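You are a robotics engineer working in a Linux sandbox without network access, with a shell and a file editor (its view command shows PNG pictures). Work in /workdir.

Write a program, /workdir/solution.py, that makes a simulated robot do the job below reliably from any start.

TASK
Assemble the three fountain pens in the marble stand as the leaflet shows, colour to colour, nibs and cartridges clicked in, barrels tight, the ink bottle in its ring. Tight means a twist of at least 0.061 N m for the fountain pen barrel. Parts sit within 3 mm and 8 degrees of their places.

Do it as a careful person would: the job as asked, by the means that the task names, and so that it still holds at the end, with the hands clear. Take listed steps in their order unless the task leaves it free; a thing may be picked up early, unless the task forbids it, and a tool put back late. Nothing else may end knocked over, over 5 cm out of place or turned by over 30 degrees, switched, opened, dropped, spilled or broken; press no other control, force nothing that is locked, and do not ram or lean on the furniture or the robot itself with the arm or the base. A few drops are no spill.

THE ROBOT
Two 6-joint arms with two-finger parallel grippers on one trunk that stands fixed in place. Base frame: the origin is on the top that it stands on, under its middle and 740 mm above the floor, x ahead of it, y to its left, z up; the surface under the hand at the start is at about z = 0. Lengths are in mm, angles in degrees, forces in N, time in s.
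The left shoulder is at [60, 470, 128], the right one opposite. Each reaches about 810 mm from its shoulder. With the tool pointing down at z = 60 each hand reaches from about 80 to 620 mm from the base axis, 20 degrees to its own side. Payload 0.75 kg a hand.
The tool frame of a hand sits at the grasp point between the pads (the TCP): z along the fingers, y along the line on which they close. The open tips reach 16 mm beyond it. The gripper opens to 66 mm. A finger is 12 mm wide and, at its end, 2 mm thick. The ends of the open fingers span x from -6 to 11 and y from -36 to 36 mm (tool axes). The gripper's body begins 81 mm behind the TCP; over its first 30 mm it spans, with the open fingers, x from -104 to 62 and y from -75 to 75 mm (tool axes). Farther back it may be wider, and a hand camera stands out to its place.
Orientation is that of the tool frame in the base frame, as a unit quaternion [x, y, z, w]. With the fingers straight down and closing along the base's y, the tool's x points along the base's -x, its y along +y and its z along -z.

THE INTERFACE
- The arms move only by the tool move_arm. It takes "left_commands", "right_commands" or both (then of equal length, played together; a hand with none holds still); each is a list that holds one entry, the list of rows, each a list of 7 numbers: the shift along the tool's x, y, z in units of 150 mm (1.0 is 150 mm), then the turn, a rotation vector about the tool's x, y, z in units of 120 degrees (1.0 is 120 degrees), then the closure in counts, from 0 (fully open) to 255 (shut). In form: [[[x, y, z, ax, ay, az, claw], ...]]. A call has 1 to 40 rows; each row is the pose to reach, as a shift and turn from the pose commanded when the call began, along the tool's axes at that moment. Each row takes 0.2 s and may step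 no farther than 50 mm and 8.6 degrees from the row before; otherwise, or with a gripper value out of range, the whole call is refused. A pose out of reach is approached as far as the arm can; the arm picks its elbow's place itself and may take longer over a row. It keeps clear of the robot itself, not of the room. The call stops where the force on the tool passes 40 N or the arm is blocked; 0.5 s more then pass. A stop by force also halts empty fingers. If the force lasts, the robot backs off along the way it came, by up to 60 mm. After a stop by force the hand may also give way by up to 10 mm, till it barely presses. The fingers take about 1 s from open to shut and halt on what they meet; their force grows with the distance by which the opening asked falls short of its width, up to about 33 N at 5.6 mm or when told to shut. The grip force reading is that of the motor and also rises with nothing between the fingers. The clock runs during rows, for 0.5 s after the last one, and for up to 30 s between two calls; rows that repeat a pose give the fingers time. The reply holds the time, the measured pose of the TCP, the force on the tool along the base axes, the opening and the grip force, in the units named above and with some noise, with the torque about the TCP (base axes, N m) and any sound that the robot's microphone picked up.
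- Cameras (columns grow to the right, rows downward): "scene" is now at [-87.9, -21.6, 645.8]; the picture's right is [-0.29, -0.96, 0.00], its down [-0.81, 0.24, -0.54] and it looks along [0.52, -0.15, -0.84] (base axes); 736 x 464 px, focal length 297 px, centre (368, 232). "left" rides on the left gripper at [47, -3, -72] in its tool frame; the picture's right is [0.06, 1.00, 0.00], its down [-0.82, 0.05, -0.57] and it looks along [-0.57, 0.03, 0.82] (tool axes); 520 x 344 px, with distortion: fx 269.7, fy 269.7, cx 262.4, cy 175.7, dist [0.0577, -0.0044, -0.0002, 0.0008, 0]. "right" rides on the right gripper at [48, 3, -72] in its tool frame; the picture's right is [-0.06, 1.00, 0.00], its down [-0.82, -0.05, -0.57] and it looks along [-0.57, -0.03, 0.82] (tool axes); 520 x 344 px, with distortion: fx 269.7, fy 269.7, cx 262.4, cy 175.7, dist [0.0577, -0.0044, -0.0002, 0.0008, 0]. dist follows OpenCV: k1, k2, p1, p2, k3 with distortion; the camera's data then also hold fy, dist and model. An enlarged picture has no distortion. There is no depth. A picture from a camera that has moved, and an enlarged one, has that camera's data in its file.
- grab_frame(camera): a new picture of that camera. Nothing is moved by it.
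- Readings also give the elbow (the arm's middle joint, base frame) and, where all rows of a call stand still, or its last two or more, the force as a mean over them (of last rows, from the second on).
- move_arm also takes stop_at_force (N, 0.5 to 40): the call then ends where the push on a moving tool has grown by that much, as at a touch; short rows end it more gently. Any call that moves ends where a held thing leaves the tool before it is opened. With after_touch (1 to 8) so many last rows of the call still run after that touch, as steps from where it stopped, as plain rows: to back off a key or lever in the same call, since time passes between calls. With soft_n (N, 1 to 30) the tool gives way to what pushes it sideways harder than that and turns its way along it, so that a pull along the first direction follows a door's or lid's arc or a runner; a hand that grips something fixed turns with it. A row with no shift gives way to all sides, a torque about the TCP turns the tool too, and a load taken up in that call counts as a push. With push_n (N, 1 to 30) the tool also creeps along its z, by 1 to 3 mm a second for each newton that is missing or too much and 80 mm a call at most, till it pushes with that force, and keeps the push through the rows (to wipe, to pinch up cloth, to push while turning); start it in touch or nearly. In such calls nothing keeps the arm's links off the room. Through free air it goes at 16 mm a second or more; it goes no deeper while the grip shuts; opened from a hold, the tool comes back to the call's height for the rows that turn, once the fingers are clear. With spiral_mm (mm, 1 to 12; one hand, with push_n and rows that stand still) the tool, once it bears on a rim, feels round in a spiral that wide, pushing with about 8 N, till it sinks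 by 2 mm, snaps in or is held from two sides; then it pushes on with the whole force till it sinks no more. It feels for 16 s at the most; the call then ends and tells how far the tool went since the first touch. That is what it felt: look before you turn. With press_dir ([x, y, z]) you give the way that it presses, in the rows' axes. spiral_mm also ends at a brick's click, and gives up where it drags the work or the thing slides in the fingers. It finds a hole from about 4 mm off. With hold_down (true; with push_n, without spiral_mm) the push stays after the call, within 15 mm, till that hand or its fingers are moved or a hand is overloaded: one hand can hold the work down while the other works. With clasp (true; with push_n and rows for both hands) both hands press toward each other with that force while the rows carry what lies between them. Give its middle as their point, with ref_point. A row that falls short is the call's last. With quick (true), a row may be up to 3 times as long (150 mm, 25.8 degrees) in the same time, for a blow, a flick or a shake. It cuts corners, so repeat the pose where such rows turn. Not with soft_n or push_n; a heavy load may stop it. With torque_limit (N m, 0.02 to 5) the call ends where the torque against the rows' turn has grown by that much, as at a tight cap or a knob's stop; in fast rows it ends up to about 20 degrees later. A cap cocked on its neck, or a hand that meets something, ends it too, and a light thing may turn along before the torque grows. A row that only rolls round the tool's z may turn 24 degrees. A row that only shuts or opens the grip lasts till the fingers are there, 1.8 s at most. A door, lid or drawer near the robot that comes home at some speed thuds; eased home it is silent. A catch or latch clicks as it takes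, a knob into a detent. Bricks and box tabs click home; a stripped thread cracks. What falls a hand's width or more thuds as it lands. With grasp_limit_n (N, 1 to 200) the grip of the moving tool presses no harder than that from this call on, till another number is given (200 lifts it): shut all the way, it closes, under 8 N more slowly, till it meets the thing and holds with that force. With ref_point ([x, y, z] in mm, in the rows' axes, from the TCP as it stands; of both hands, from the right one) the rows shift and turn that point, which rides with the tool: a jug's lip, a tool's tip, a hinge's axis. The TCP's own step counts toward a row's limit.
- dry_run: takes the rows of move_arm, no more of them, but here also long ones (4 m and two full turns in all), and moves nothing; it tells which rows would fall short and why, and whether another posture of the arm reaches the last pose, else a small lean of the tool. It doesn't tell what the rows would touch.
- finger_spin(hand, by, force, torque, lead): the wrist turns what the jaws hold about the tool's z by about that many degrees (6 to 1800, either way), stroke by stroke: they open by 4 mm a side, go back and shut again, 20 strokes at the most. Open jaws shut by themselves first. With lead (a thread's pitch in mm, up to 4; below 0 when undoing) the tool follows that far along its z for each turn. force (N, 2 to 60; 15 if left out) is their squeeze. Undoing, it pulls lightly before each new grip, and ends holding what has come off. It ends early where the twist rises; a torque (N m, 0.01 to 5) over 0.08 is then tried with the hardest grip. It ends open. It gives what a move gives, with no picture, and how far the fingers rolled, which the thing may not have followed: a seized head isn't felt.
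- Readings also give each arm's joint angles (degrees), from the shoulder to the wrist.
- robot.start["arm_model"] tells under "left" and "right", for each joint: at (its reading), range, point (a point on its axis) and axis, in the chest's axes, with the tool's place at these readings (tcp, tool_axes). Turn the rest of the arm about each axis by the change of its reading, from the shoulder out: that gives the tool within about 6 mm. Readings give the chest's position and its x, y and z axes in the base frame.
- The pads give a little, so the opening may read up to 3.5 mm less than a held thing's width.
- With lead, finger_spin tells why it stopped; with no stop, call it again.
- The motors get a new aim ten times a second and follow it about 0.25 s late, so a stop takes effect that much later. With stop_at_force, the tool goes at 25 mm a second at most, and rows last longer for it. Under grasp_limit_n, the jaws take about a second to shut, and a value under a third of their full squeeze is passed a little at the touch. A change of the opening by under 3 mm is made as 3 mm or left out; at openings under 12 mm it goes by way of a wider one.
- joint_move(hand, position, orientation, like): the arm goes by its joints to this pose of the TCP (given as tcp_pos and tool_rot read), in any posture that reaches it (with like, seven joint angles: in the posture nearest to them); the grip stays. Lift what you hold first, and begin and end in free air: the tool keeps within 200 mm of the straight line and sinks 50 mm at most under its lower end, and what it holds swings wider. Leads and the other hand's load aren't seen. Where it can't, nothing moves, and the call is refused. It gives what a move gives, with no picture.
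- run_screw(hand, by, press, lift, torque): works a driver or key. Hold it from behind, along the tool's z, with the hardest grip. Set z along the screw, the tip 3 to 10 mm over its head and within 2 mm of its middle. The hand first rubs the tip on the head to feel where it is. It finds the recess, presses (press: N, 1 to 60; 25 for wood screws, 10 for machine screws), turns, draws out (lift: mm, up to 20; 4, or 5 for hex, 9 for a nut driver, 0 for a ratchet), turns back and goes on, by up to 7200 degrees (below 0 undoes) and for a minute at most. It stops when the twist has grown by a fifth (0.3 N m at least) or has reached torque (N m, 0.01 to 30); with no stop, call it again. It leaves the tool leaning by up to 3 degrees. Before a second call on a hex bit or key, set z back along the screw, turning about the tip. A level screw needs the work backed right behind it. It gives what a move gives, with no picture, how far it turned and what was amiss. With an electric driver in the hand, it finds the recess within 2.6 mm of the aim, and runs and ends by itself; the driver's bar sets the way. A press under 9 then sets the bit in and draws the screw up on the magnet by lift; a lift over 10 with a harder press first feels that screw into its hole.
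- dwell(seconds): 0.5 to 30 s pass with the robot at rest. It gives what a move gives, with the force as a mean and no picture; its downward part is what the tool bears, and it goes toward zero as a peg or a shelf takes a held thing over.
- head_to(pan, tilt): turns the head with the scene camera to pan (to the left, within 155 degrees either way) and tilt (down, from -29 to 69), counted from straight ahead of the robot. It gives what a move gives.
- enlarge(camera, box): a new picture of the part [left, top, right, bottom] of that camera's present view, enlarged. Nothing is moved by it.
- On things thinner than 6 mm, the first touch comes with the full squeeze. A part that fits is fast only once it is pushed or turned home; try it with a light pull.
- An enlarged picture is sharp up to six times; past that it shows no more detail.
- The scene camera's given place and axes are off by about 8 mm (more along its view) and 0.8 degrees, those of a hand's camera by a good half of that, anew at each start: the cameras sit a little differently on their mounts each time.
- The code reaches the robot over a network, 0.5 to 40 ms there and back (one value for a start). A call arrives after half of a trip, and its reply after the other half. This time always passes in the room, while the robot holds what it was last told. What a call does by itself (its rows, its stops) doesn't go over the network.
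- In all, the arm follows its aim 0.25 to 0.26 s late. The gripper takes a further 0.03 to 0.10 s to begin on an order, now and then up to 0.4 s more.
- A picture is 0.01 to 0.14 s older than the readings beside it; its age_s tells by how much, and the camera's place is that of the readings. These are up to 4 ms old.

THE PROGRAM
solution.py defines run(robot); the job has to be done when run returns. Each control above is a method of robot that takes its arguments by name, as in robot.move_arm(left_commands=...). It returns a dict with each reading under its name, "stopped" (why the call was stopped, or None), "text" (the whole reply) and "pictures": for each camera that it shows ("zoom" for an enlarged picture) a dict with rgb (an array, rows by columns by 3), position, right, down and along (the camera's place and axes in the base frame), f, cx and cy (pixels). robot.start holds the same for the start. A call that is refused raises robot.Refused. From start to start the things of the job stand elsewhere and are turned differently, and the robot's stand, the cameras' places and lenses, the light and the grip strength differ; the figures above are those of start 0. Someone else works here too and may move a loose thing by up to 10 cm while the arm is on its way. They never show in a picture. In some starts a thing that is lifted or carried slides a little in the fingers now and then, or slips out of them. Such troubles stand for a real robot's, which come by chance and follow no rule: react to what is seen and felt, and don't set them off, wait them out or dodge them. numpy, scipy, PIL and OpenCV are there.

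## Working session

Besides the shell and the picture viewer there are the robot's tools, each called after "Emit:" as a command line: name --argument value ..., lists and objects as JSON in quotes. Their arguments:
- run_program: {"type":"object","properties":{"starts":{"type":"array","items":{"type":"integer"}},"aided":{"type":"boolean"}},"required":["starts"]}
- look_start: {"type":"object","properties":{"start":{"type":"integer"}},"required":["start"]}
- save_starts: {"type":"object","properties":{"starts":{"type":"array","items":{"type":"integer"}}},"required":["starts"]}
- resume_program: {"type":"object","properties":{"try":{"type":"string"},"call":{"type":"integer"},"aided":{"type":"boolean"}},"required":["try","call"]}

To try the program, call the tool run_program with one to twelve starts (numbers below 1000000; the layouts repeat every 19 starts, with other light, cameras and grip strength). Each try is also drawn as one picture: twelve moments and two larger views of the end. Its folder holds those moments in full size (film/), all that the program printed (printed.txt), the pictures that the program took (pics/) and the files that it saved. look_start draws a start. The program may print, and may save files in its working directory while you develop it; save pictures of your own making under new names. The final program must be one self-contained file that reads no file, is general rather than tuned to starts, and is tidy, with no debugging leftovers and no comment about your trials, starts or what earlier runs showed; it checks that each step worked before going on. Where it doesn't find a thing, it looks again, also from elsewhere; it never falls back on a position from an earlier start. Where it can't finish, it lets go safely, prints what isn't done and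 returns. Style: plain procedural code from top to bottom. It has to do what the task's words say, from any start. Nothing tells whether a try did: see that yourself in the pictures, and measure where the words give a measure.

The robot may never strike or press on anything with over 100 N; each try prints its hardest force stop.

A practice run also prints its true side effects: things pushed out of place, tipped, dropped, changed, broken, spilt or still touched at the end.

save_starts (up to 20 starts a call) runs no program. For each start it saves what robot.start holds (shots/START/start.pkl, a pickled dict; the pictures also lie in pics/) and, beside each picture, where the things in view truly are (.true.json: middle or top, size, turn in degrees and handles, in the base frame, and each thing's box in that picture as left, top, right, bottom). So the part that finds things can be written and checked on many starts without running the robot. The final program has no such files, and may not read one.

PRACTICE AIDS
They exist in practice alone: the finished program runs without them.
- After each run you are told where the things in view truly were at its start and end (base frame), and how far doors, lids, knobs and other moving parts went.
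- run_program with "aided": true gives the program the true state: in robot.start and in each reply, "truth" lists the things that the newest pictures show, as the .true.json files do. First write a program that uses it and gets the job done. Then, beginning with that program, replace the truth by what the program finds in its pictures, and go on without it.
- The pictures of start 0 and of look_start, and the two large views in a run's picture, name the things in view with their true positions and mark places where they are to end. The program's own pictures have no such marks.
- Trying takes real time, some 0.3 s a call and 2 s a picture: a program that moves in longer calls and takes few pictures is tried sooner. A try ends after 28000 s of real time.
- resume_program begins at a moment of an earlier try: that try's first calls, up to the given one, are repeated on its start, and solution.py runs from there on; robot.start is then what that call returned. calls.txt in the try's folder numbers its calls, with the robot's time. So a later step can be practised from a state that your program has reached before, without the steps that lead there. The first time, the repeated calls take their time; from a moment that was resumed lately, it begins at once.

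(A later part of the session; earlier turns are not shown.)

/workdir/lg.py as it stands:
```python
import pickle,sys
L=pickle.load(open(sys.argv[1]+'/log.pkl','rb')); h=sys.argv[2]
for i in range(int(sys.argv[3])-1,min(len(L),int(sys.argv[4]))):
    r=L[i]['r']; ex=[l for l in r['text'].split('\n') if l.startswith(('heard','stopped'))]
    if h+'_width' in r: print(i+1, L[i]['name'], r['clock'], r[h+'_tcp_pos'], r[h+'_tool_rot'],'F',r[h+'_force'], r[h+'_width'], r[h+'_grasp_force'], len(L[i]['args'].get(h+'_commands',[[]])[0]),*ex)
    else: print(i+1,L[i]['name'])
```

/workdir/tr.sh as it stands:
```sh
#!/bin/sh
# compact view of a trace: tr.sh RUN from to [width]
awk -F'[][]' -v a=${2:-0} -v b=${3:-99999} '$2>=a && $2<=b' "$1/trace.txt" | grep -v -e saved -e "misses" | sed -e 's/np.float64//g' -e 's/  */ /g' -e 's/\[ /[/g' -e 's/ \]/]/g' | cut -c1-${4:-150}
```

Emit:
run_program --starts '[32,34,35,36,37,38,39,41,43,44,47,51]' --aided true

```text
start 32: the program ran to its end; ended at 1470 s after 839 calls; force stops 0; side effects: none; picture: runs/030_start32/film.png
truly, at the start (base frame, mm): marble pen stand middle [28.0, -204.0, 24.0], turned -81.0 degrees; fountain pen cap middle [505.0, 180.0, 29.0], turned 24.0 degrees; fountain pen cap middle [281.0, -127.0, 29.0], turned -62.0 degrees; fountain pen cap middle [255.0, 25.0, 29.0], turned -19.0 degrees; ink bottle middle [269.0, -39.0, 27.0], turned 45.0 degrees; nib section middle [267.0, 175.0, 44.0], turned 77.0 degrees; ink cartridge middle [269.0, -318.0, 37.0], turned 103.0 degrees; fountain pen barrel middle [314.0, -261.0, 57.0], turned 103.0 degrees; nib section middle [287.0, 263.0, 44.0], turned 77.0 degrees; ink cartridge middle [258.0, -274.0, 37.0], turned 103.0 degrees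; fountain pen barrel middle [324.0, -305.0, 57.0], turned 103.0 degrees; nib section middle [277.0, 219.0, 44.0], turned 77.0 degrees; ink cartridge middle [248.0, -230.0, 37.0], turned 103.0 degrees; fountain pen barrel middle [303.0, -217.0, 57.0], turned 103.0 degrees; letter block middle [313.0, 515.0, 21.0], turned -90.0 degrees; thumb nut middle [405.0, 540.0, 7.0], turned 90.0 degrees
truly, at the end (base frame, mm): marble pen stand middle [28.0, -204.0, 24.0], turned -81.0 degrees; fountain pen cap middle [21.0, -124.0, 53.0], turned -84.0 degrees; fountain pen cap middle [30.0, -176.0, 53.0], turned -86.0 degrees; fountain pen cap middle [38.0, -227.0, 53.0], turned 38.0 degrees; ink bottle middle [42.0, -285.0, 51.0], turned 112.0 degrees; fountain pen barrel middle [21.0, -124.0, 131.0], turned -19.0 degrees; fountain pen barrel middle [30.0, -176.0, 131.0], turned 79.0 degrees; nib section middle [38.0, -227.0, 72.0], turned 161.0 degrees; fountain pen barrel middle [38.0, -227.0, 131.0], turned 67.0 degrees; letter block middle [247.0, 465.0, 21.0], turned -90.0 degrees; letter block middle [247.0, 515.0, 21.0], turned -90.0 degrees; letter block middle [313.0, 515.0, 21.0], turned -90.0 degrees; blue type tray middle [280.0, 490.0, 6.0], turned -90.0 degrees; thumb nut middle [405.0, 540.0, 7.0], turned 90.0 degrees; cartridge holder middle [286.0, -269.0, 16.0], turned -77.0 degrees; nib holder middle [248.0, 226.0, 27.0], turned -103.0 degrees
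red nib: the right arm has no clear way
The three pens and the bottle are in the stand.

start 34: the program ran to its end; ended at 1445 s after 836 calls; force stops 0; side effects: none; picture: runs/030_start34/film.png
truly, at the start (base frame, mm): marble pen stand middle [251.0, 15.0, 24.0], turned -87.0 degrees; fountain pen cap middle [186.0, 258.0, 29.0], turned 16.0 degrees; fountain pen cap middle [362.0, 346.0, 29.0], turned -79.0 degrees; fountain pen cap middle [337.0, 119.0, 29.0], turned 76.0 degrees; ink bottle middle [379.0, 40.0, 27.0], turned 33.0 degrees; nib section middle [375.0, 190.0, 44.0], turned 91.0 degrees; ink cartridge middle [288.0, -307.0, 37.0], turned 98.0 degrees; fountain pen barrel middle [338.0, -255.0, 57.0], turned 98.0 degrees; nib section middle [373.0, 280.0, 44.0], turned 91.0 degrees; ink cartridge middle [282.0, -263.0, 37.0], turned 98.0 degrees; fountain pen barrel middle [344.0, -299.0, 57.0], turned 98.0 degrees; nib section middle [374.0, 235.0, 44.0], turned 91.0 degrees; ink cartridge middle [275.0, -218.0, 37.0], turned 98.0 degrees; fountain pen barrel middle [332.0, -210.0, 57.0], turned 98.0 degrees; fountain pen leaflet middle [580.0, 15.0, 133.0], turned -92.0 degrees; nib holder middle [344.0, 234.0, 27.0], turned -89.0 degrees
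truly, at the end (base frame, mm): marble pen stand middle [251.0, 15.0, 24.0], turned -87.0 degrees; fountain pen cap middle [252.0, 95.0, 53.0], turned -90.0 degrees; fountain pen cap middle [255.0, 44.0, 53.0], turned -152.0 degrees; fountain pen cap middle [258.0, -9.0, 53.0], turned -28.0 degrees; ink bottle middle [257.0, -66.0, 51.0], turned 117.0 degrees; nib section middle [252.0, 95.0, 72.0], turned 0.0 degrees; fountain pen barrel middle [252.0, 95.0, 131.0], turned 144.0 degrees; fountain pen barrel middle [255.0, 44.0, 131.0], turned 127.0 degrees; nib section middle [258.0, -9.0, 72.0], turned 2.0 degrees; fountain pen barrel middle [258.0, -9.0, 131.0], turned -49.0 degrees; letter block middle [247.0, 515.0, 21.0], turned -90.0 degrees; letter block middle [247.0, 565.0, 21.0], turned -90.0 degrees; letter block middle [313.0, 565.0, 21.0], turned -90.0 degrees; blue type tray middle [280.0, 540.0, 6.0], turned -90.0 degrees; thumb nut middle [405.0, 590.0, 7.0], turned 90.0 degrees; cartridge holder middle [311.0, -260.0, 16.0], turned -82.0 degrees
bottle: the bottle is not where it was
The three pens and the bottle are in the stand.

start 35: the program ran to its end; ended at 1188 s after 716 calls; force stops 0; side effects: none; picture: runs/030_start35/film.png
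truly, at the start (base frame, mm): marble pen stand middle [181.0, 20.0, 24.0], turned -122.0 degrees; fountain pen cap middle [81.0, 253.0, 29.0], turned -112.0 degrees; fountain pen cap middle [307.0, 44.0, 29.0], turned 143.0 degrees; fountain pen cap middle [392.0, 144.0, 29.0], turned -38.0 degrees; ink bottle middle [396.0, -117.0, 27.0], turned 42.0 degrees; nib section middle [277.0, 236.0, 44.0], turned 95.0 degrees; ink cartridge middle [284.0, -314.0, 37.0], turned 124.0 degrees; fountain pen barrel middle [306.0, -245.0, 57.0], turned 124.0 degrees; nib section middle [270.0, 326.0, 44.0], turned 95.0 degrees; ink cartridge middle [258.0, -277.0, 37.0], turned 124.0 degrees; fountain pen barrel middle [331.0, -282.0, 57.0], turned 124.0 degrees; nib section middle [274.0, 281.0, 44.0], turned 95.0 degrees; ink cartridge middle [233.0, -240.0, 37.0], turned 124.0 degrees; fountain pen barrel middle [280.0, -208.0, 57.0], turned 124.0 degrees; cartridge holder middle [283.0, -260.0, 16.0], turned -56.0 degrees; fountain pen leaflet middle [594.0, 17.0, 133.0], turned -98.0 degrees
truly, at the end (base frame, mm): marble pen stand middle [181.0, 20.0, 24.0], turned -122.0 degrees; fountain pen cap middle [201.0, 41.0, 53.0], turned 58.0 degrees; fountain pen cap middle [173.0, -4.0, 53.0], turned 178.0 degrees; ink bottle middle [396.0, -117.0, 27.0], turned 42.0 degrees; nib section middle [399.0, 12.0, 8.0], turned -90.0 degrees; fountain pen barrel middle [337.0, 12.0, 8.0], turned 91.0 degrees; nib section middle [201.0, 40.0, 72.0], turned -29.0 degrees; ink cartridge middle [201.0, 41.0, 111.0], turned -42.0 degrees; fountain pen barrel middle [329.0, -284.0, 57.0], turned 124.0 degrees; nib section middle [173.0, -4.0, 72.0], turned -27.0 degrees; ink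 cartridge middle [173.0, -4.0, 111.0], turned 34.0 degrees; fountain pen barrel middle [280.0, -209.0, 57.0], turned 123.0 degrees; fountain pen leaflet middle [594.0, 17.0, 133.0], turned -98.0 degrees; nib holder middle [244.0, 279.0, 27.0], turned -85.0 degrees; cartridge holder middle [282.0, -261.0, 16.0], turned -57.0 degrees
red barrel: the red cap is not where it was
red barrel: the red cap is not where it was
red barrel: the red cap is not where it was
red barrel: it has to be taken anew
red barrel: it has to be taken anew
red barrel: the red cap is not where it was
red barrel: the red cap is not where it was
red barrel: the red cap is not where it was
red barrel: it has to be taken anew
red barrel: the fingers cannot get at it
  try: _run(Spy(robot))
         ~~~~^^^^^^^^^^^^
  File "solution.py", line 1611, in run
    elif not persist(cell, name_of(part), assemble, part):
             ~~~~~~~^^^^^^^^^^^^^^^^^^^^^^^^^^^^^^^^^^^^^
  File "solution.py", line 1698, in persist
    if not r and CONF.get('stop'): raise SystemError('gave up')
                                   ^^^^^^^^^^^^^^^^^^^^^^^^^^^^
SystemError: gave up

start 36: the program ran to its end; ended at 1332 s after 762 calls; force stops 0; side effects: none; picture: runs/030_start36/film.png
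truly, at the start (base frame, mm): marble pen stand middle [273.0, -28.0, 24.0], turned -86.0 degrees; fountain pen cap middle [366.0, 125.0, 29.0], turned -40.0 degrees; fountain pen cap middle [142.0, -68.0, 29.0], turned 151.0 degrees; fountain pen cap middle [85.0, -81.0, 29.0], turned 59.0 degrees; ink bottle middle [75.0, -197.0, 27.0], turned -33.0 degrees; nib section middle [259.0, 162.0, 44.0], turned 105.0 degrees; ink cartridge middle [233.0, -303.0, 37.0], turned 89.0 degrees; fountain pen barrel middle [291.0, -259.0, 57.0], turned 89.0 degrees; nib section middle [236.0, 249.0, 44.0], turned 105.0 degrees; ink cartridge middle [234.0, -258.0, 37.0], turned 89.0 degrees; fountain pen barrel middle [290.0, -304.0, 57.0], turned 89.0 degrees; nib section middle [248.0, 205.0, 44.0], turned 105.0 degrees; ink cartridge middle [235.0, -213.0, 37.0], turned 89.0 degrees; fountain pen barrel middle [292.0, -214.0, 57.0], turned 89.0 degrees; nib holder middle [219.0, 198.0, 27.0], turned -75.0 degrees; fountain pen leaflet middle [553.0, 6.0, 133.0], turned -98.0 degrees
truly, at the end (base frame, mm): marble pen stand middle [273.0, -28.0, 24.0], turned -86.0 degrees; fountain pen cap middle [272.0, 53.0, 53.0], turned -147.0 degrees; fountain pen cap middle [276.0, 1.0, 53.0], turned 29.0 degrees; fountain pen cap middle [280.0, -51.0, 53.0], turned 34.0 degrees; ink bottle middle [279.0, -109.0, 51.0], turned 60.0 degrees; nib section middle [272.0, 53.0, 72.0], turned 19.0 degrees; fountain pen barrel middle [272.0, 53.0, 131.0], turned 76.0 degrees; fountain pen barrel middle [276.0, 1.0, 131.0], turned -2.0 degrees; nib section middle [280.0, -51.0, 72.0], turned 140.0 degrees; fountain pen barrel middle [280.0, -51.0, 131.0], turned 64.0 degrees; letter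 block middle [247.0, 465.0, 21.0], turned -90.0 degrees; letter block middle [247.0, 515.0, 21.0], turned -90.0 degrees; letter block middle [313.0, 515.0, 21.0], turned -90.0 degrees; blue type tray middle [280.0, 490.0, 6.0], turned -90.0 degrees; thumb nut middle [405.0, 540.0, 7.0], turned 90.0 degrees; cartridge holder middle [263.0, -259.0, 16.0], turned -92.0 degrees
The three pens and the bottle are in the stand.

start 37: the program ran to its end; ended at 1344 s after 800 calls; force stops 0; side effects: none; picture: runs/030_start37/film.png
truly, at the start (base frame, mm): marble pen stand middle [275.0, -27.0, 24.0], turned -86.0 degrees; fountain pen cap middle [220.0, 325.0, 29.0], turned -63.0 degrees; fountain pen cap middle [94.0, -52.0, 29.0], turned 180.0 degrees; fountain pen cap middle [378.0, 2.0, 29.0], turned -44.0 degrees; ink bottle middle [388.0, -113.0, 27.0], turned 1.0 degrees; nib section middle [123.0, 135.0, 44.0], turned 56.0 degrees; ink cartridge middle [294.0, -284.0, 37.0], turned 65.0 degrees; fountain pen barrel middle [365.0, -267.0, 57.0], turned 65.0 degrees; nib section middle [173.0, 209.0, 44.0], turned 56.0 degrees; ink cartridge middle [313.0, -243.0, 37.0], turned 65.0 degrees; fountain pen barrel middle [346.0, -308.0, 57.0], turned 65.0 degrees; nib section middle [148.0, 172.0, 44.0], turned 56.0 degrees; ink cartridge middle [333.0, -202.0, 37.0], turned 65.0 degrees; fountain pen barrel middle [384.0, -227.0, 57.0], turned 65.0 degrees; nib holder middle [123.0, 189.0, 27.0], turned -124.0 degrees; cartridge holder middle [340.0, -256.0, 16.0], turned -115.0 degrees
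truly, at the end (base frame, mm): marble pen stand middle [276.0, -27.0, 24.0], turned -86.0 degrees; fountain pen cap middle [275.0, 54.0, 53.0], turned -148.0 degrees; fountain pen cap middle [279.0, 2.0, 53.0], turned 93.0 degrees; fountain pen cap middle [283.0, -50.0, 53.0], turned -87.0 degrees; ink bottle middle [282.0, -109.0, 51.0], turned 20.0 degrees; fountain pen barrel middle [275.0, 54.0, 131.0], turned 81.0 degrees; ink cartridge middle [279.0, 2.0, 111.0], turned 8.0 degrees; fountain pen barrel middle [279.0, 2.0, 131.0], turned -23.0 degrees; ink cartridge middle [283.0, -50.0, 111.0], turned 37.0 degrees; fountain pen barrel middle [283.0, -50.0, 131.0], turned 43.0 degrees; letter block middle [247.0, 465.0, 21.0], turned -90.0 degrees; letter block middle [247.0, 515.0, 21.0], turned -90.0 degrees; letter block middle [313.0, 515.0, 21.0], turned -90.0 degrees; blue type tray middle [280.0, 490.0, 6.0], turned -90.0 degrees; thumb nut middle [405.0, 540.0, 7.0], turned 90.0 degrees; header stamp block middle [265.0, 720.0, 32.0], turned -90.0 degrees
The three pens and the bottle are in the stand.

start 38: the program ran to its end; ended at 1401 s after 772 calls; force stops 0; side effects: none; picture: runs/030_start38/film.png
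truly, at the start (base frame, mm): marble pen stand middle [226.0, -106.0, 24.0], turned 169.0 degrees; fountain pen cap middle [418.0, 46.0, 29.0], turned -61.0 degrees; fountain pen cap middle [136.0, 99.0, 29.0], turned -67.0 degrees; fountain pen cap middle [102.0, 194.0, 29.0], turned -6.0 degrees; ink bottle middle [392.0, -366.0, 27.0], turned -49.0 degrees; nib section middle [404.0, 182.0, 44.0], turned 109.0 degrees; ink cartridge middle [119.0, -323.0, 37.0], turned 105.0 degrees; fountain pen barrel middle [163.0, -265.0, 57.0], turned 105.0 degrees; nib section middle [374.0, 266.0, 44.0], turned 109.0 degrees; ink cartridge middle [108.0, -279.0, 37.0], turned 105.0 degrees; fountain pen barrel middle [174.0, -308.0, 57.0], turned 105.0 degrees; nib section middle [389.0, 224.0, 44.0], turned 109.0 degrees; ink cartridge middle [96.0, -236.0, 37.0], turned 105.0 degrees; fountain pen barrel middle [151.0, -221.0, 57.0], turned 105.0 degrees; letter block middle [313.0, 515.0, 21.0], turned -90.0 degrees; thumb nut middle [405.0, 540.0, 7.0], turned 90.0 degrees
truly, at the end (base frame, mm): marble pen stand middle [227.0, -105.0, 24.0], turned 170.0 degrees; fountain pen cap middle [304.0, -124.0, 53.0], turned -130.0 degrees; fountain pen cap middle [253.0, -115.0, 53.0], turned 110.0 degrees; fountain pen cap middle [202.0, -106.0, 53.0], turned -131.0 degrees; ink bottle middle [146.0, -90.0, 51.0], turned -134.0 degrees; fountain pen barrel middle [304.0, -124.0, 131.0], turned 116.0 degrees; fountain pen barrel middle [253.0, -116.0, 131.0], turned -79.0 degrees; fountain pen barrel middle [202.0, -106.0, 131.0], turned -26.0 degrees; letter block middle [247.0, 465.0, 21.0], turned -90.0 degrees; letter block middle [247.0, 515.0, 21.0], turned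 -90.0 degrees; letter block middle [313.0, 515.0, 21.0], turned -90.0 degrees; blue type tray middle [280.0, 490.0, 6.0], turned -90.0 degrees; thumb nut middle [405.0, 540.0, 7.0], turned 90.0 degrees; cartridge holder middle [137.0, -272.0, 16.0], turned -75.0 degrees; header stamp block middle [265.0, 720.0, 32.0], turned -90.0 degrees; nib holder middle [361.0, 214.0, 27.0], turned -71.0 degrees
The three pens and the bottle are in the stand.

start 39: the program ran to its end; ended at 1392 s after 804 calls; force stops 0; side effects: none; picture: runs/030_start39/film.png
truly, at the start (base frame, mm): marble pen stand middle [294.0, -30.0, 24.0], turned -89.0 degrees; fountain pen cap middle [152.0, 173.0, 29.0], turned -117.0 degrees; fountain pen cap middle [168.0, -119.0, 29.0], turned -53.0 degrees; fountain pen cap middle [83.0, 0.0, 29.0], turned 92.0 degrees; ink bottle middle [430.0, -2.0, 27.0], turned -28.0 degrees; nib section middle [323.0, 185.0, 44.0], turned 80.0 degrees; ink cartridge middle [86.0, -274.0, 37.0], turned 85.0 degrees; fountain pen barrel middle [147.0, -235.0, 57.0], turned 85.0 degrees; nib section middle [339.0, 273.0, 44.0], turned 80.0 degrees; ink cartridge middle [90.0, -229.0, 37.0], turned 85.0 degrees; fountain pen barrel middle [142.0, -280.0, 57.0], turned 85.0 degrees; nib section middle [331.0, 229.0, 44.0], turned 80.0 degrees; ink cartridge middle [94.0, -185.0, 37.0], turned 85.0 degrees; fountain pen barrel middle [151.0, -190.0, 57.0], turned 85.0 degrees; letter block middle [313.0, 515.0, 21.0], turned -90.0 degrees; thumb nut middle [405.0, 540.0, 7.0], turned 90.0 degrees
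truly, at the end (base frame, mm): marble pen stand middle [294.0, -30.0, 24.0], turned -89.0 degrees; fountain pen cap middle [298.0, 50.0, 53.0], turned 148.0 degrees; fountain pen cap middle [299.0, -2.0, 53.0], turned -152.0 degrees; fountain pen cap middle [300.0, -54.0, 53.0], turned 27.0 degrees; ink bottle middle [296.0, -111.0, 51.0], turned -11.0 degrees; fountain pen barrel middle [298.0, 50.0, 131.0], turned -154.0 degrees; fountain pen barrel middle [299.0, -2.0, 131.0], turned 144.0 degrees; fountain pen barrel middle [300.0, -54.0, 131.0], turned 52.0 degrees; letter block middle [247.0, 465.0, 21.0], turned -90.0 degrees; letter block middle [247.0, 515.0, 21.0], turned -90.0 degrees; letter block middle [313.0, 515.0, 21.0], turned -90.0 degrees; blue type tray middle [280.0, 490.0, 6.0], turned -90.0 degrees; thumb nut middle [405.0, 540.0, 7.0], turned 90.0 degrees; header stamp block middle [265.0, 720.0, 32.0], turned -90.0 degrees; nib holder middle [301.0, 235.0, 27.0], turned -100.0 degrees; cartridge holder middle [120.0, -233.0, 16.0], turned -95.0 degrees
The three pens and the bottle are in the stand.

start 41: the program ran to its end; ended at 1392 s after 773 calls; force stops 0; side effects: none; picture: runs/030_start41/film.png
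truly, at the start (base frame, mm): marble pen stand middle [317.0, -51.0, 24.0], turned 116.0 degrees; fountain pen cap middle [126.0, -17.0, 29.0], turned 93.0 degrees; fountain pen cap middle [107.0, -77.0, 29.0], turned -153.0 degrees; fountain pen cap middle [197.0, 18.0, 29.0], turned -129.0 degrees; ink bottle middle [363.0, -310.0, 27.0], turned 50.0 degrees; nib section middle [183.0, 155.0, 44.0], turned 96.0 degrees; ink cartridge middle [225.0, -310.0, 37.0], turned 90.0 degrees; fountain pen barrel middle [282.0, -265.0, 57.0], turned 90.0 degrees; nib section middle [174.0, 245.0, 44.0], turned 96.0 degrees; ink cartridge middle [225.0, -265.0, 37.0], turned 90.0 degrees; fountain pen barrel middle [282.0, -310.0, 57.0], turned 90.0 degrees; nib section middle [179.0, 200.0, 44.0], turned 96.0 degrees; ink cartridge middle [225.0, -220.0, 37.0], turned 90.0 degrees; fountain pen barrel middle [282.0, -220.0, 57.0], turned 90.0 degrees; letter block middle [313.0, 515.0, 21.0], turned -90.0 degrees; thumb nut middle [405.0, 540.0, 7.0], turned 90.0 degrees
truly, at the end (base frame, mm): marble pen stand middle [317.0, -51.0, 24.0], turned 116.0 degrees; fountain pen cap middle [347.0, -126.0, 53.0], turned 176.0 degrees; fountain pen cap middle [324.0, -79.0, 53.0], turned -8.0 degrees; fountain pen cap middle [301.0, -32.0, 53.0], turned -7.0 degrees; ink bottle middle [281.0, 23.0, 51.0], turned -45.0 degrees; fountain pen barrel middle [347.0, -126.0, 131.0], turned -154.0 degrees; fountain pen barrel middle [324.0, -79.0, 131.0], turned -159.0 degrees; fountain pen barrel middle [301.0, -32.0, 131.0], turned 142.0 degrees; letter block middle [247.0, 465.0, 21.0], turned -90.0 degrees; letter block middle [247.0, 515.0, 21.0], turned -90.0 degrees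; letter block middle [313.0, 515.0, 21.0], turned -90.0 degrees; blue type tray middle [280.0, 490.0, 6.0], turned -90.0 degrees; thumb nut middle [405.0, 540.0, 7.0], turned 90.0 degrees; cartridge holder middle [254.0, -266.0, 16.0], turned -90.0 degrees; header stamp block middle [265.0, 720.0, 32.0], turned -90.0 degrees; nib holder middle [149.0, 197.0, 27.0], turned -84.0 degrees
The three pens and the bottle are in the stand.

start 43: the program ran to its end; ended at 1400 s after 792 calls; force stops 0; side effects: none; picture: runs/030_start43/film.png
truly, at the start (base frame, mm): marble pen stand middle [302.0, -43.0, 24.0], turned 148.0 degrees; fountain pen cap middle [107.0, -26.0, 29.0], turned -50.0 degrees; fountain pen cap middle [131.0, 69.0, 29.0], turned 30.0 degrees; fountain pen cap middle [388.0, 142.0, 29.0], turned -58.0 degrees; ink bottle middle [318.0, -198.0, 27.0], turned 5.0 degrees; nib section middle [283.0, 126.0, 44.0], turned 96.0 degrees; ink cartridge middle [141.0, -322.0, 37.0], turned 98.0 degrees; fountain pen barrel middle [191.0, -269.0, 57.0], turned 98.0 degrees; nib section middle [273.0, 216.0, 44.0], turned 96.0 degrees; ink cartridge middle [135.0, -278.0, 37.0], turned 98.0 degrees; fountain pen barrel middle [197.0, -314.0, 57.0], turned 98.0 degrees; nib section middle [278.0, 171.0, 44.0], turned 96.0 degrees; ink cartridge middle [128.0, -233.0, 37.0], turned 98.0 degrees; fountain pen barrel middle [184.0, -225.0, 57.0], turned 98.0 degrees; nib holder middle [248.0, 168.0, 27.0], turned -84.0 degrees; fountain pen leaflet middle [561.0, -30.0, 133.0], turned -93.0 degrees
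truly, at the end (base frame, mm): marble pen stand middle [302.0, -43.0, 24.0], turned 148.0 degrees; fountain pen cap middle [367.0, -90.0, 53.0], turned 84.0 degrees; fountain pen cap middle [323.0, -63.0, 53.0], turned 144.0 degrees; fountain pen cap middle [279.0, -36.0, 53.0], turned -95.0 degrees; ink bottle middle [232.0, 0.0, 51.0], turned -131.0 degrees; nib section middle [367.0, -90.0, 72.0], turned -7.0 degrees; fountain pen barrel middle [367.0, -90.0, 131.0], turned -117.0 degrees; fountain pen barrel middle [323.0, -63.0, 131.0], turned -115.0 degrees; nib section middle [279.0, -36.0, 72.0], turned 116.0 degrees; fountain pen barrel middle [279.0, -36.0, 131.0], turned 65.0 degrees; letter block middle [247.0, 465.0, 21.0], turned -90.0 degrees; letter block middle [247.0, 515.0, 21.0], turned -90.0 degrees; letter block middle [313.0, 515.0, 21.0], turned -90.0 degrees; blue type tray middle [280.0, 490.0, 6.0], turned -90.0 degrees; thumb nut middle [405.0, 540.0, 7.0], turned 90.0 degrees; cartridge holder middle [164.0, -275.0, 16.0], turned -81.0 degrees
The three pens and the bottle are in the stand.

start 44: the program ran to its end; ended at 1422 s after 792 calls; force stops 0; side effects: none; picture: runs/030_start44/film.png
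truly, at the start (base frame, mm): marble pen stand middle [320.0, -11.0, 24.0], turned 26.0 degrees; fountain pen cap middle [93.0, -14.0, 29.0], turned 170.0 degrees; fountain pen cap middle [167.0, 142.0, 29.0], turned 51.0 degrees; fountain pen cap middle [104.0, 174.0, 29.0], turned 157.0 degrees; ink bottle middle [216.0, -159.0, 27.0], turned -53.0 degrees; nib section middle [363.0, 172.0, 44.0], turned 70.0 degrees; ink cartridge middle [224.0, -359.0, 37.0], turned 100.0 degrees; fountain pen barrel middle [272.0, -305.0, 57.0], turned 100.0 degrees; nib section middle [393.0, 256.0, 44.0], turned 70.0 degrees; ink cartridge middle [216.0, -315.0, 37.0], turned 100.0 degrees; fountain pen barrel middle [280.0, -350.0, 57.0], turned 100.0 degrees; nib section middle [378.0, 214.0, 44.0], turned 70.0 degrees; ink cartridge middle [209.0, -271.0, 37.0], turned 100.0 degrees; fountain pen barrel middle [265.0, -261.0, 57.0], turned 100.0 degrees; letter block middle [313.0, 515.0, 21.0], turned -90.0 degrees; thumb nut middle [405.0, 540.0, 7.0], turned 90.0 degrees
truly, at the end (base frame, mm): marble pen stand middle [320.0, -11.0, 24.0], turned 26.0 degrees; fountain pen cap middle [246.0, -41.0, 53.0], turned -157.0 degrees; fountain pen cap middle [292.0, -18.0, 53.0], turned 83.0 degrees; fountain pen cap middle [339.0, 5.0, 53.0], turned -158.0 degrees; ink bottle middle [394.0, 25.0, 51.0], turned -116.0 degrees; fountain pen barrel middle [246.0, -41.0, 131.0], turned 123.0 degrees; fountain pen barrel middle [292.0, -18.0, 131.0], turned -58.0 degrees; fountain pen barrel middle [339.0, 5.0, 131.0], turned 47.0 degrees; letter block middle [247.0, 465.0, 21.0], turned -90.0 degrees; letter block middle [247.0, 515.0, 21.0], turned -90.0 degrees;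 letter block middle [313.0, 515.0, 21.0], turned -90.0 degrees; blue type tray middle [280.0, 490.0, 6.0], turned -90.0 degrees; cartridge holder middle [246.0, -310.0, 16.0], turned -80.0 degrees; thumb nut middle [405.0, 540.0, 7.0], turned 90.0 degrees; header stamp block middle [265.0, 720.0, 32.0], turned -90.0 degrees; nib holder middle [350.0, 224.0, 27.0], turned -110.0 degrees
The three pens and the bottle are in the stand.

start 47: the program ran to its end; ended at 1502 s after 905 calls; force stops 0; side effects: none; picture: runs/030_start47/film.png
truly, at the start (base frame, mm): marble pen stand middle [308.0, -1.0, 24.0], turned -179.0 degrees; fountain pen cap middle [416.0, 278.0, 29.0], turned 144.0 degrees; fountain pen cap middle [394.0, -100.0, 29.0], turned -80.0 degrees; fountain pen cap middle [366.0, 73.0, 29.0], turned -4.0 degrees; ink bottle middle [129.0, -71.0, 27.0], turned 171.0 degrees; nib section middle [189.0, 159.0, 44.0], turned 110.0 degrees; ink cartridge middle [282.0, -235.0, 37.0], turned 106.0 degrees; fountain pen barrel middle [324.0, -177.0, 57.0], turned 106.0 degrees; nib section middle [159.0, 243.0, 44.0], turned 110.0 degrees; ink cartridge middle [269.0, -192.0, 37.0], turned 106.0 degrees; fountain pen barrel middle [336.0, -220.0, 57.0], turned 106.0 degrees; nib section middle [174.0, 201.0, 44.0], turned 110.0 degrees; ink cartridge middle [257.0, -149.0, 37.0], turned 106.0 degrees; fountain pen barrel middle [312.0, -133.0, 57.0], turned 106.0 degrees; cartridge holder middle [298.0, -184.0, 16.0], turned -74.0 degrees; fountain pen leaflet middle [598.0, -91.0, 133.0], turned -84.0 degrees
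truly, at the end (base frame, mm): marble pen stand middle [308.0, -1.0, 24.0], turned -179.0 degrees; fountain pen cap middle [388.0, -5.0, 53.0], turned -3.0 degrees; fountain pen cap middle [336.0, -6.0, 53.0], turned -121.0 degrees; fountain pen cap middle [284.0, -7.0, 53.0], turned -179.0 degrees; ink bottle middle [225.0, -3.0, 51.0], turned 37.0 degrees; fountain pen barrel middle [388.0, -5.0, 131.0], turned 73.0 degrees; fountain pen barrel middle [336.0, -6.0, 131.0], turned 118.0 degrees; fountain pen barrel middle [284.0, -7.0, 131.0], turned -44.0 degrees; letter block middle [247.0, 465.0, 21.0], turned -90.0 degrees; letter block middle [247.0, 515.0, 21.0], turned -90.0 degrees; letter block middle [313.0, 515.0, 21.0], turned -90.0 degrees; blue type tray middle [280.0, 490.0, 6.0], turned -90.0 degrees; thumb nut middle [405.0, 540.0, 7.0], turned 90.0 degrees; header stamp block middle [265.0, 720.0, 32.0], turned -90.0 degrees; nib holder middle [146.0, 191.0, 27.0], turned -70.0 degrees; clamp frame middle [370.0, 720.0, 18.0], turned -90.0 degrees
The three pens and the bottle are in the stand.

start 51: the program ran to its end; ended at 560 s after 342 calls; force stops 0; side effects: none; picture: runs/030_start51/film.png
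truly, at the start (base frame, mm): marble pen stand middle [28.0, -204.0, 24.0], turned -81.0 degrees; fountain pen cap middle [505.0, 180.0, 29.0], turned 24.0 degrees; fountain pen cap middle [281.0, -127.0, 29.0], turned -62.0 degrees; fountain pen cap middle [255.0, 25.0, 29.0], turned -19.0 degrees; ink bottle middle [269.0, -39.0, 27.0], turned 45.0 degrees; nib section middle [267.0, 175.0, 44.0], turned 77.0 degrees; ink cartridge middle [269.0, -318.0, 37.0], turned 103.0 degrees; fountain pen barrel middle [314.0, -261.0, 57.0], turned 103.0 degrees; nib section middle [287.0, 263.0, 44.0], turned 77.0 degrees; ink cartridge middle [258.0, -274.0, 37.0], turned 103.0 degrees; fountain pen barrel middle [324.0, -305.0, 57.0], turned 103.0 degrees; nib section middle [277.0, 219.0, 44.0], turned 77.0 degrees; ink cartridge middle [248.0, -230.0, 37.0], turned 103.0 degrees; fountain pen barrel middle [303.0, -217.0, 57.0], turned 103.0 degrees; letter block middle [313.0, 515.0, 21.0], turned -90.0 degrees; thumb nut middle [405.0, 540.0, 7.0], turned 90.0 degrees
truly, at the end (base frame, mm): marble pen stand middle [28.0, -204.0, 24.0], turned -81.0 degrees; fountain pen cap middle [21.0, -125.0, 53.0], turned -82.0 degrees; fountain pen cap middle [30.0, -176.0, 53.0], turned -81.0 degrees; fountain pen cap middle [38.0, -227.0, 53.0], turned 39.0 degrees; ink bottle middle [269.0, -39.0, 27.0], turned 45.0 degrees; nib section middle [21.0, -125.0, 72.0], turned -80.0 degrees; ink cartridge middle [269.0, -318.0, 37.0], turned 103.0 degrees; fountain pen barrel middle [314.0, -261.0, 57.0], turned 103.0 degrees; nib section middle [30.0, -176.0, 72.0], turned -64.0 degrees; ink cartridge middle [258.0, -274.0, 37.0], turned 103.0 degrees; fountain pen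 barrel middle [324.0, -305.0, 57.0], turned 103.0 degrees; nib section middle [277.0, 220.0, 44.0], turned 78.0 degrees; ink cartridge middle [248.0, -230.0, 37.0], turned 103.0 degrees; fountain pen barrel middle [303.0, -217.0, 57.0], turned 103.0 degrees; letter block middle [247.0, 465.0, 21.0], turned -90.0 degrees; letter block middle [247.0, 515.0, 21.0], turned -90.0 degrees
red nib: the fingers cannot get at it
yellow nib: the fingers cannot get at it
yellow nib: the fingers cannot get at it
yellow nib: the fingers cannot get at it
yellow nib: the fingers cannot get at it
yellow nib: the fingers cannot get at it
yellow nib: the fingers cannot get at it
yellow nib: the fingers cannot get at it
yellow nib: the fingers cannot get at it
yellow nib: the fingers cannot get at it
yellow nib: the fingers cannot get at it
  try: _run(Spy(robot))
         ~~~~^^^^^^^^^^^^
  File "solution.py", line 1611, in run
    elif not persist(cell, name_of(part), assemble, part):
             ~~~~~~~^^^^^^^^^^^^^^^^^^^^^^^^^^^^^^^^^^^^^
  File "solution.py", line 1698, in persist
    if not r and CONF.get('stop'): raise SystemError('gave up')
                                   ^^^^^^^^^^^^^^^^^^^^^^^^^^^^
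SystemError: gave up
```

```bash
cd /workdir; grep -n "=== " runs/030_start35/trace.txt | cut -c1-60 | tail -5; ./tr.sh runs/030_start35 395 520 190 | head -70
```

```text
81:[234] === yellow nib t=369 real 294
97:[280] === red cartridge t=433 real 331
121:[335] === blue cartridge t=534 real 422
136:[370] === yellow cartridge t=592 real 455
150:[404] === red barrel t=650 real 485
[400] heard: snap
[400] creep left 2.2: 0.9,0.3,-1 0.1,-0.5,-3 0.1,-0.6,-0 0.0,-0.1,-0 0.2,-0.5,-0 0.0,-0.9,-2 -0.0,-1.1,-1 -0.6,-1.8,-3 -0.2,-0.2,-2
[400] lower [-0.2 0.2 -0.8 0.2 0.8 -0.1] F [1.6 8. 11.7] w 5.9 g 33
[404] look #53 yellow cartridge m0.91 L60 moved [-0.9 -0.8 0.9] lean [-0.4 -1.6] yaw 0.2 est-true [-6.3 -0.5 1.2] tilt 1
[404] === red barrel t=650 real 485
[404] plan_grasp right around 120 tilt -30 cost 2.4
[409] look #54 red barrel m0.98 L99 moved [0.1 0. -3.4] lean [0.5 -0.7] yaw 0.0 est-true [-5.1 0.3 -3.9] tilt 0
[409] plan_grasp right around 120 tilt -30 cost 2.7
[413] look #55 red barrel m0.95 L94 moved [-0. 0.8 -0.2] lean [0.4 -0.6] yaw 0.0 est-true [-5.1 0.9 -4.1] tilt 0
[419] creep left -0.3: -1.1,1.1,-1 -0.7,0.0,-1 -0.2,0.1,0 0.1,0.4,0 0.4,-0.3,0
[421] side_view off [-26. 0. 4.] worth 183
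[423] look #56 red cap m0.78 L186 moved [0.2 -0. 0.8] lean [0.6 0.2] yaw 0.2 est-true [-7.1 -0.7 0.8] tilt 0
[424] load #57 m0.99 tip moved [-0.1 -0.2 -0.3] turn [0. 0.2 -0.1] est-true [-4.6 -1.7 -0.6] tilt 1
[440] creep left 13.3: 2.0,-0.4,-1 0.2,1.0,-0 -0.1,-0.3,-2 -0.1,-0.6,-2 0.6,-0.1,0 0.6,0.2,-1 -0.8,0.4,2 -0.9,-0.2,0 -0.5,-0.5,-0 -0.3,0.3,1 -0.3,-0.4,-0 -0.6,0.2,2 -0.3,0.2,-1 -1.3,-1.6,-4 
[440] lower [-2.5 2.2 10.3 0.6 1.1 -0.2] F [1.5 13.9 13.3] w 14.4 g 33
[443] look #58 red cap m0.82 L107 moved [0. 0. -0.] lean [0.6 -0.4] yaw -0.2 est-true [-7.1 0.1 0.8] tilt 0
[444] load #59 m0.99 tip moved [-0.1 0. 0.1] turn [0. -0.1 -0.] est-true [-5.4 -0.3 -0.8] tilt 0
[450] creep left 13.1: 2.2,0.2,2 1.3,-0.5,-2 0.7,-0.2,-3 -2.1,-1.3,-4 -3.2,-2.1,-7
[450] lower [-2.2 3. 10.1 0.8 1. 0.] F [1.3 12.6 13.9] w 14.4 g 33
[453] look #60 red cap m0.79 L111 moved [-0.4 -0.5 0.1] lean [0.5 -0.5] yaw -0.4 est-true [-7.3 -0.3 0.9] tilt 0
[454] load #61 m0.99 tip moved [-0. -0. 0.] turn [0. 0. -0.] est-true [-5.2 -0.2 -0.9] tilt 1
[460] creep left 13.2: 1.4,-0.3,-3 1.2,-0.5,-2 -0.8,-0.3,-1 -1.7,-1.8,-4 -2.9,-2.7,-7
[460] lower [-2.9 2.8 10.2 0.8 1.1 -0.] F [1. 13.5 14.2] w 14.4 g 33
[463] look #62 red cap m0.80 L112 moved [0.2 0.3 -0.] lean [0.6 -0.4] yaw -0.1 est-true [-7.1 -0.1 0.8] tilt 0
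[464] load #63 m0.98 tip moved [-0. -0. 0.] turn [-0. -0.1 -0.] est-true [-4.8 -0.4 -1.] tilt 1
[470] creep left 13.4: 1.2,-1.1,0 0.6,0.6,-0 0.5,0.5,-3 -0.3,-1.1,-4 -3.0,-2.3,-7
[470] lower [-2.5 2.9 10.4 0.7 1.2 -0.] F [0.3 10. 12.4] w 14.4 g 32
[473] look #64 red cap m0.80 L110 moved [0.1 0.1 -0.1] lean [0.6 -0.4] yaw -0.0 est-true [-7. -0. 0.8] tilt 0
[474] load #65 m0.98 tip moved [-0. -0. 0.] turn [0. 0. -0.] est-true [-5.1 -0.8 -0.6] tilt 1
[480] creep left 12.9: 2.0,-1.0,-1 1.9,-0.8,-2 -1.5,-0.5,-1 -1.2,-0.3,-4 -2.9,-2.1,-7
[480] lower [-2.2 2.7 9.9 0.6 1.1 0.1] F [2.9 14.2 11.8] w 14.4 g 33
[483] look #66 red cap m0.44 L113 moved [0. 0. 0.] lean [0.6 -0.4] yaw -0.0 est-true [-7. -0. -12.2] tilt 0
[483] PRINT red barrel: the red cap is not where it was
[496] side_view off [0. -26. 4.] worth 181
[498] look #67 red cap m0.21 L120 moved [0. 0. 0.] lean [0. 0.] yaw -0.0 est-true [21.6 41.8 0.] tilt 0
[498] PRINT red barrel: the red cap is not where it was
[511] side_view off [-18.4 -18.4 4.] worth 182
[513] look #68 red cap m0.28 L146 moved [0. 0. 0.] lean [0. 0.] yaw 0.0 est-true [21.6 41.8 0.] tilt 0
[513] PRINT red barrel: the red cap is not where it was
```

```bash
cd /workdir; ./tr.sh runs/030_start51 0 400 150 | grep -v -e creep -e lower -e push -e side_view| head -90
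```

```text
[9] === red cap t=9 real 59
[9] plan_grasp left around 270 tilt -42 cost 4.9
[21] look #1 stand m0.95 L1265 moved [10. -4.3 -11.9] lean [-3.7 -0.7] yaw -0.2 est-true [7.7 -2.9 -12.] tilt 0
[23] look #2 stand m0.89 L1356 moved [2. -1.4 0.5] lean [0.2 -0.4] yaw -0.0 est-true [1.4 0.2 0.5] tilt 0
[25] look #3 stand m0.96 L1276 moved [-1.3 -0.2 0.8] lean [-0.2 -0.2] yaw -0.2 est-true [-2.1 1.5 0.8] tilt 0
[27] look #4 stand m0.91 L1395 moved [0.4 0.4 -0.5] lean [-0.3 -0.1] yaw 0.1 est-true [-0.4 2.1 -0.5] tilt 0
[27] calibrate left error [0.6 -0.8 0.1 -3.6 0.4 0.4 4.5 5.1 -1.2] mount [4. -6.5 -0.6 -0.4 0.2 -0.1]
[31] look #5 red cap m0.97 L303 moved [-0.7 -8.6 4.] lean [-0.2 0.4] yaw 24.4 est-true [2.6 -2. 4.] tilt 0
[31] plan_grasp left around 270 tilt -54 cost 5.3
[35] look #6 red cap m0.98 L207 moved [0.6 0.6 -0.6] lean [-0.3 0.6] yaw 0.0 est-true [3.3 -1.5 3.4] tilt 0
[45] look #7 stand m0.93 L411 moved [0.3 0.7 -0.3] lean [-0.3 -0.5] yaw -0.3 est-true [-0.5 2.2 -0.3] tilt 0
[48] load #9 m0.74 tip moved [0.5 -0.1 -1.5] turn [-0. 0.8 -0.3] est-true [-1.2 2.6 0.8] tilt 0
[66] look #10 red cap m0.75 L166 moved [0. -0.3 0.4] lean [0.3 -0.3] yaw -0.1 est-true [-0.6 2.6 0.5] tilt 0
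[66] === blue cap t=100 real 133
[66] plan_grasp right around 30 tilt 0 cost 0.5
[82] look #11 stand m0.87 L1446 moved [9.8 9.3 0.7] lean [-2.7 -1.4] yaw 0.0 est-true [8.2 12.1 0.3] tilt 0
[85] look #12 stand m0.84 L1418 moved [0.1 -2.3 -4.6] lean [-0.2 1.3] yaw 0.1 est-true [-0.3 1.7 -4.6] tilt 0
[88] look #13 stand m0.88 L1355 moved [-3. -1.3 0.9] lean [0.9 0.3] yaw -0.2 est-true [-3. 2.3 0.9] tilt 0
[91] look #14 stand m0.86 L1278 moved [-0.3 0.7 -0.5] lean [0.1 -0.1] yaw 0.0 est-true [-0.6 4.1 -0.5] tilt 0
[91] calibrate right error [-0.6 0.1 0.2 3.5 1.2 -2.2 7.7 0.4 0.7] mount [0.1 1.7 -1.8 -0.2 -0.1 0.2]
[95] look #15 blue cap m0.93 L196 moved [-1.2 2. -2.2] lean [-0.2 0.4] yaw -1.5 est-true [-0.2 4.7 -2.2] tilt 0
[95] plan_grasp right around 30 tilt 0 cost 0.0
[99] look #16 blue cap m0.88 L202 moved [-0.1 0.4 -0.2] lean [-0.1 0.4] yaw -0.2 est-true [-0.4 5.1 -2.4] tilt 0
[109] look #17 stand m0.90 L1138 moved [0.8 -0.3 -0.1] lean [0.4 0.4] yaw 0.1 est-true [0.5 3.3 -0.1] tilt 0
[110] load #18 m0.92 tip moved [1.1 -0.4 -1.] turn [0.5 0.4 0.2] est-true [0.4 3.2 -0.4] tilt 0
[128] look #19 blue cap m0.95 L163 moved [0.3 0. 0.2] lean [0.7 0.5] yaw 0.1 est-true [-0.3 3.1 -0.5] tilt 0
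[128] === yellow cap t=218 real 215
[128] plan_grasp right around 30 tilt 0 cost 0.1
[132] look #20 yellow cap m0.82 L199 moved [-1.6 2. -2.7] lean [-0.2 0.3] yaw -19.1 est-true [-1.7 4.9 -2.7] tilt 0
[132] plan_grasp right around 30 tilt 0 cost 0.1
[136] look #21 yellow cap m0.87 L204 moved [0.1 -0.1 0.2] lean [-0.2 0.4] yaw 0.1 est-true [-1.6 4.8 -2.5] tilt 0
[146] look #22 stand m0.87 L672 moved [-0.1 0.9 0.3] lean [0.7 -0.] yaw 0.1 est-true [0.5 4. 0.3] tilt 0
[147] load #23 m0.89 tip moved [1.5 -0.4 -0.2] turn [0.4 0. 0.2] est-true [0.1 3.4 -0.2] tilt 0
[165] look #24 yellow cap m0.93 L164 moved [-0.8 0.2 -0.2] lean [0.1 0.5] yaw 0.2 est-true [0.2 3.5 -0.4] tilt 0
[165] === red nib t=273 real 257
[165] plan_grasp right around 225 tilt 54 cost 5.1
[170] look #25 red nib m0.76 L150 moved [-4.8 0.6 -3.1] lean [0.3 -0.1] yaw 0.1 est-true [-4.8 5.7 -3.1] tilt 0
[170] PRINT red nib: the fingers cannot get at it
[177] plan_grasp left around 345 tilt 0 cost 34.9
[184] look #26 red nib m0.94 L150 moved [4.5 -3.9 4.6] lean [-0.7 0.1] yaw 0.1 est-true [0.3 1.8 1.5] tilt 0
[184] plan_grasp left around 0 tilt -42 cost 3.2
[188] look #27 red nib m0.81 L125 moved [1.8 0.7 -1.3] lean [-0.4 0.2] yaw 0.1 est-true [1.9 2.4 0.2] tilt 0
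[199] look #28 red cap m0.83 L160 moved [-1.2 -0.8 -0.5] lean [0.2 -0.2] yaw -0.8 est-true [-0.9 2.9 -0.5] tilt 0
[200] load #29 m0.90 tip moved [0.4 -0.1 -0.8] turn [0.1 -0.2 -0.] est-true [-1.4 3.7 -0.5] tilt 0
[221] heard: snap
[226] look #30 red nib m0.65 L127 moved [2.2 -1.8 0.9] lean [-2.5 -0.5] yaw -0.2 est-true [1.9 3.6 0.4] tilt 0
[226] === blue nib t=380 real 326
[226] plan_grasp left around 30 tilt 54 cost 5.7
[231] look #31 blue nib m0.84 L149 moved [-0.5 -3.3 3.7] lean [0.2 -0.] yaw 0.1 est-true [1.1 -0.6 3.7] tilt 0
[231] plan_grasp left around 0 tilt -42 cost 4.4
[236] look #32 blue nib m0.74 L126 moved [0.9 2.9 -3.7] lean [-0.3 0.5] yaw 0.0 est-true [2.2 2.1 0.] tilt 0
[246] look #33 blue cap m0.82 L171 moved [-2. -0.8 -0.4] lean [0.2 -0.1] yaw -0.6 est-true [-1.8 2.9 -0.4] tilt 0
[247] load #34 m0.92 tip moved [0.3 -0.4 -1.] turn [0.2 -0.3 -0.6] est-true [-1.7 3.5 0.2] tilt 0
[254] look #35 blue cap m0.82 L167 moved [-0.2 -0.2 0.1] lean [0.2 -0.1] yaw -0.0 est-true [-2. 2.7 -0.3] tilt 0
[255] load #36 m0.88 tip moved [-0. 0. -0.] turn [-0.1 -0.1 -0.1] est-true [-1.5 3.2 -0.2] tilt 0
[276] heard: snap
[281] look #37 blue nib m0.64 L126 moved [2.9 -1.2 0.] lean [-1.6 -0.4] yaw -0.1 est-true [-0. 3. 0.] tilt 0
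[281] === yellow nib t=474 real 387
[281] plan_grasp right around 270 tilt 54 cost 6.4
[287] look #38 yellow nib m0.76 L148 moved [-6.9 5.3 -4.] lean [0.5 0.1] yaw 0.1 est-true [-4.8 5. -4.] tilt 0
[287] PRINT yellow nib: the fingers cannot get at it
[294] PRINT yellow nib: the fingers cannot get at it
[301] PRINT yellow nib: the fingers cannot get at it
[308] PRINT yellow nib: the fingers cannot get at it
[315] PRINT yellow nib: the fingers cannot get at it
[322] PRINT yellow nib: the fingers cannot get at it
[327] PRINT yellow nib: the fingers cannot get at it
[332] PRINT yellow nib: the fingers cannot get at it
[337] PRINT yellow nib: the fingers cannot get at it
[342] PRINT yellow nib: the fingers cannot get at it
[342] PRINT try: _run(Spy(robot))
[342] Traceback (most recent call last):
[342] end real 463
```

```bash
cd /workdir; cat mont.py | head -20; d=runs/030_start35; python3 mont.py tmp/m.png 3 $d/fit_056.jpg $d/fit_057.jpg $d/fit_058.jpg $d/fit_059.jpg $d/fit_064.jpg $d/fit_066.jpg 2>&1 | tail -1; python3 lg.py $d right 425 483 | grep move_arm | cut -c1-130 | sed -n '10,24p;44,60p'
```

```text
import sys
from PIL import Image, ImageDraw
def mont(files, out, cols=2, scale=1.0, label=True):
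    ims=[Image.open(f).convert('RGB') for f in files]
    ims=[i.resize((int(i.width*scale),int(i.height*scale)),Image.LANCZOS) for i in ims]
    w=max(i.width for i in ims);h=max(i.height for i in ims)
    rows=(len(ims)+cols-1)//cols
    M=Image.new('RGB',(w*cols,h*rows))
    for k,i in enumerate(ims):
        if label:
            d=ImageDraw.Draw(i); t='/'.join(files[k].split('/')[-3::2]); d.rectangle([0,0,6*len(t)+4,12],fill=(0,0,0)); d.text((2,0),t,fill=(255,255,0))
        M.paste(i,((k%cols)*w,(k//cols)*h))
    M.save(out)
if __name__=='__main__':
    mont(sys.argv[4:],sys.argv[1],int(sys.argv[2]),float(sys.argv[3]))
ValueError: could not convert string to float: 'runs/030_start35/fit_056.jpg'
434 move_arm 704.4 [220.9, 92.4, 187.2] [-0.23, 0.931, 0.073, 0.275] F [2.3, 17.9, 4.0] 14.4 33.2 4
435 move_arm 705.7 [220.7, 91.8, 182.2] [-0.23, 0.931, 0.072, 0.274] F [2.3, 18.8, 3.8] 14.4 32.8 4
436 move_arm 706.8 [220.5, 92.4, 180.6] [-0.231, 0.931, 0.073, 0.275] F [1.0, 7.5, 3.4] 14.4 33.2 3
437 move_arm 708.2 [220.6, 92.0, 175.5] [-0.231, 0.931, 0.072, 0.275] F [1.0, 9.7, 3.9] 14.4 33.5 4
438 move_arm 708.9 [220.4, 92.0, 175.1] [-0.231, 0.931, 0.072, 0.274] F [-0.8, 2.2, 3.8] 14.4 33.0 1
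439 move_arm 710.2 [221.1, 93.4, 174.7] [-0.23, 0.93, 0.075, 0.276] F [1.1, 8.1, 8.0] 14.4 33.0 4
440 move_arm 712.1 [221.3, 93.7, 174.7] [-0.229, 0.929, 0.079, 0.282] F [1.5, 13.9, 13.3] 14.4 32.9 7
441 move_arm 713.3 [221.0, 93.1, 175.3] [-0.228, 0.929, 0.078, 0.281] F [0.1, 5.1, 0.0] 14.4 33.6 2
442 move_arm 714.8 [221.4, 92.2, 180.3] [-0.228, 0.929, 0.075, 0.281] F [-0.3, -5.8, -5.6] 14.4 32.8 5
445 move_arm 716.7 [219.1, 91.6, 186.3] [-0.227, 0.931, 0.076, 0.275] F [-1.4, -13.2, -5.5] 14.4 33.2 1
446 move_arm 718.1 [218.6, 91.8, 178.7] [-0.231, 0.931, 0.076, 0.27] F [1.3, 6.1, 3.6] 14.4 33.2 4
447 move_arm 719.2 [219.1, 92.2, 178.8] [-0.229, 0.931, 0.078, 0.273] F [-0.4, 3.0, 3.6] 14.4 32.4 3
448 move_arm 720.5 [219.6, 92.1, 176.6] [-0.23, 0.931, 0.077, 0.273] F [0.3, 3.8, 5.5] 14.4 33.0 4
449 move_arm 722.0 [221.6, 93.0, 174.9] [-0.231, 0.929, 0.078, 0.278] F [1.0, 9.8, 9.1] 14.4 32.7 5
450 move_arm 724.0 [221.9, 93.2, 174.5] [-0.229, 0.928, 0.082, 0.283] F [1.3, 12.6, 13.9] 14.4 33.0 7
476 move_arm 753.0 [219.1, 92.8, 181.6] [-0.225, 0.932, 0.077, 0.273] F [-0.3, -2.1, 1.5] 14.4 33.1 4
477 move_arm 754.4 [219.1, 92.8, 178.9] [-0.227, 0.932, 0.076, 0.273] F [-1.0, 2.9, 4.7] 14.4 32.7 4
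478 move_arm 755.9 [221.9, 92.5, 175.1] [-0.226, 0.931, 0.076, 0.276] F [2.7, 17.8, 6.6] 14.4 32.6 5
479 move_arm 757.4 [221.5, 91.9, 174.9] [-0.226, 0.93, 0.08, 0.277] F [1.9, 18.4, 6.6] 14.4 32.9 5
480 move_arm 759.4 [222.4, 93.2, 174.3] [-0.225, 0.929, 0.083, 0.282] F [2.9, 14.2, 11.8] 14.4 33.1 7
481 move_arm 760.3 [221.0, 91.9, 172.9] [-0.225, 0.93, 0.079, 0.279] F [-2.4, -10.9, -5.7] 14.4 32.9 2
482 move_arm 761.6 [221.4, 91.1, 179.4] [-0.223, 0.931, 0.076, 0.279] F [-1.3, -5.3, -7.0] 14.4 32.8 4
```

```bash
cd /workdir; d=runs/030_start35; python3 mont.py tmp/m.png 3 1 $d/fit_056.jpg $d/fit_057.jpg $d/fit_058.jpg $d/fit_059.jpg $d/fit_064.jpg $d/fit_066.jpg
```

```text
(no output)
```

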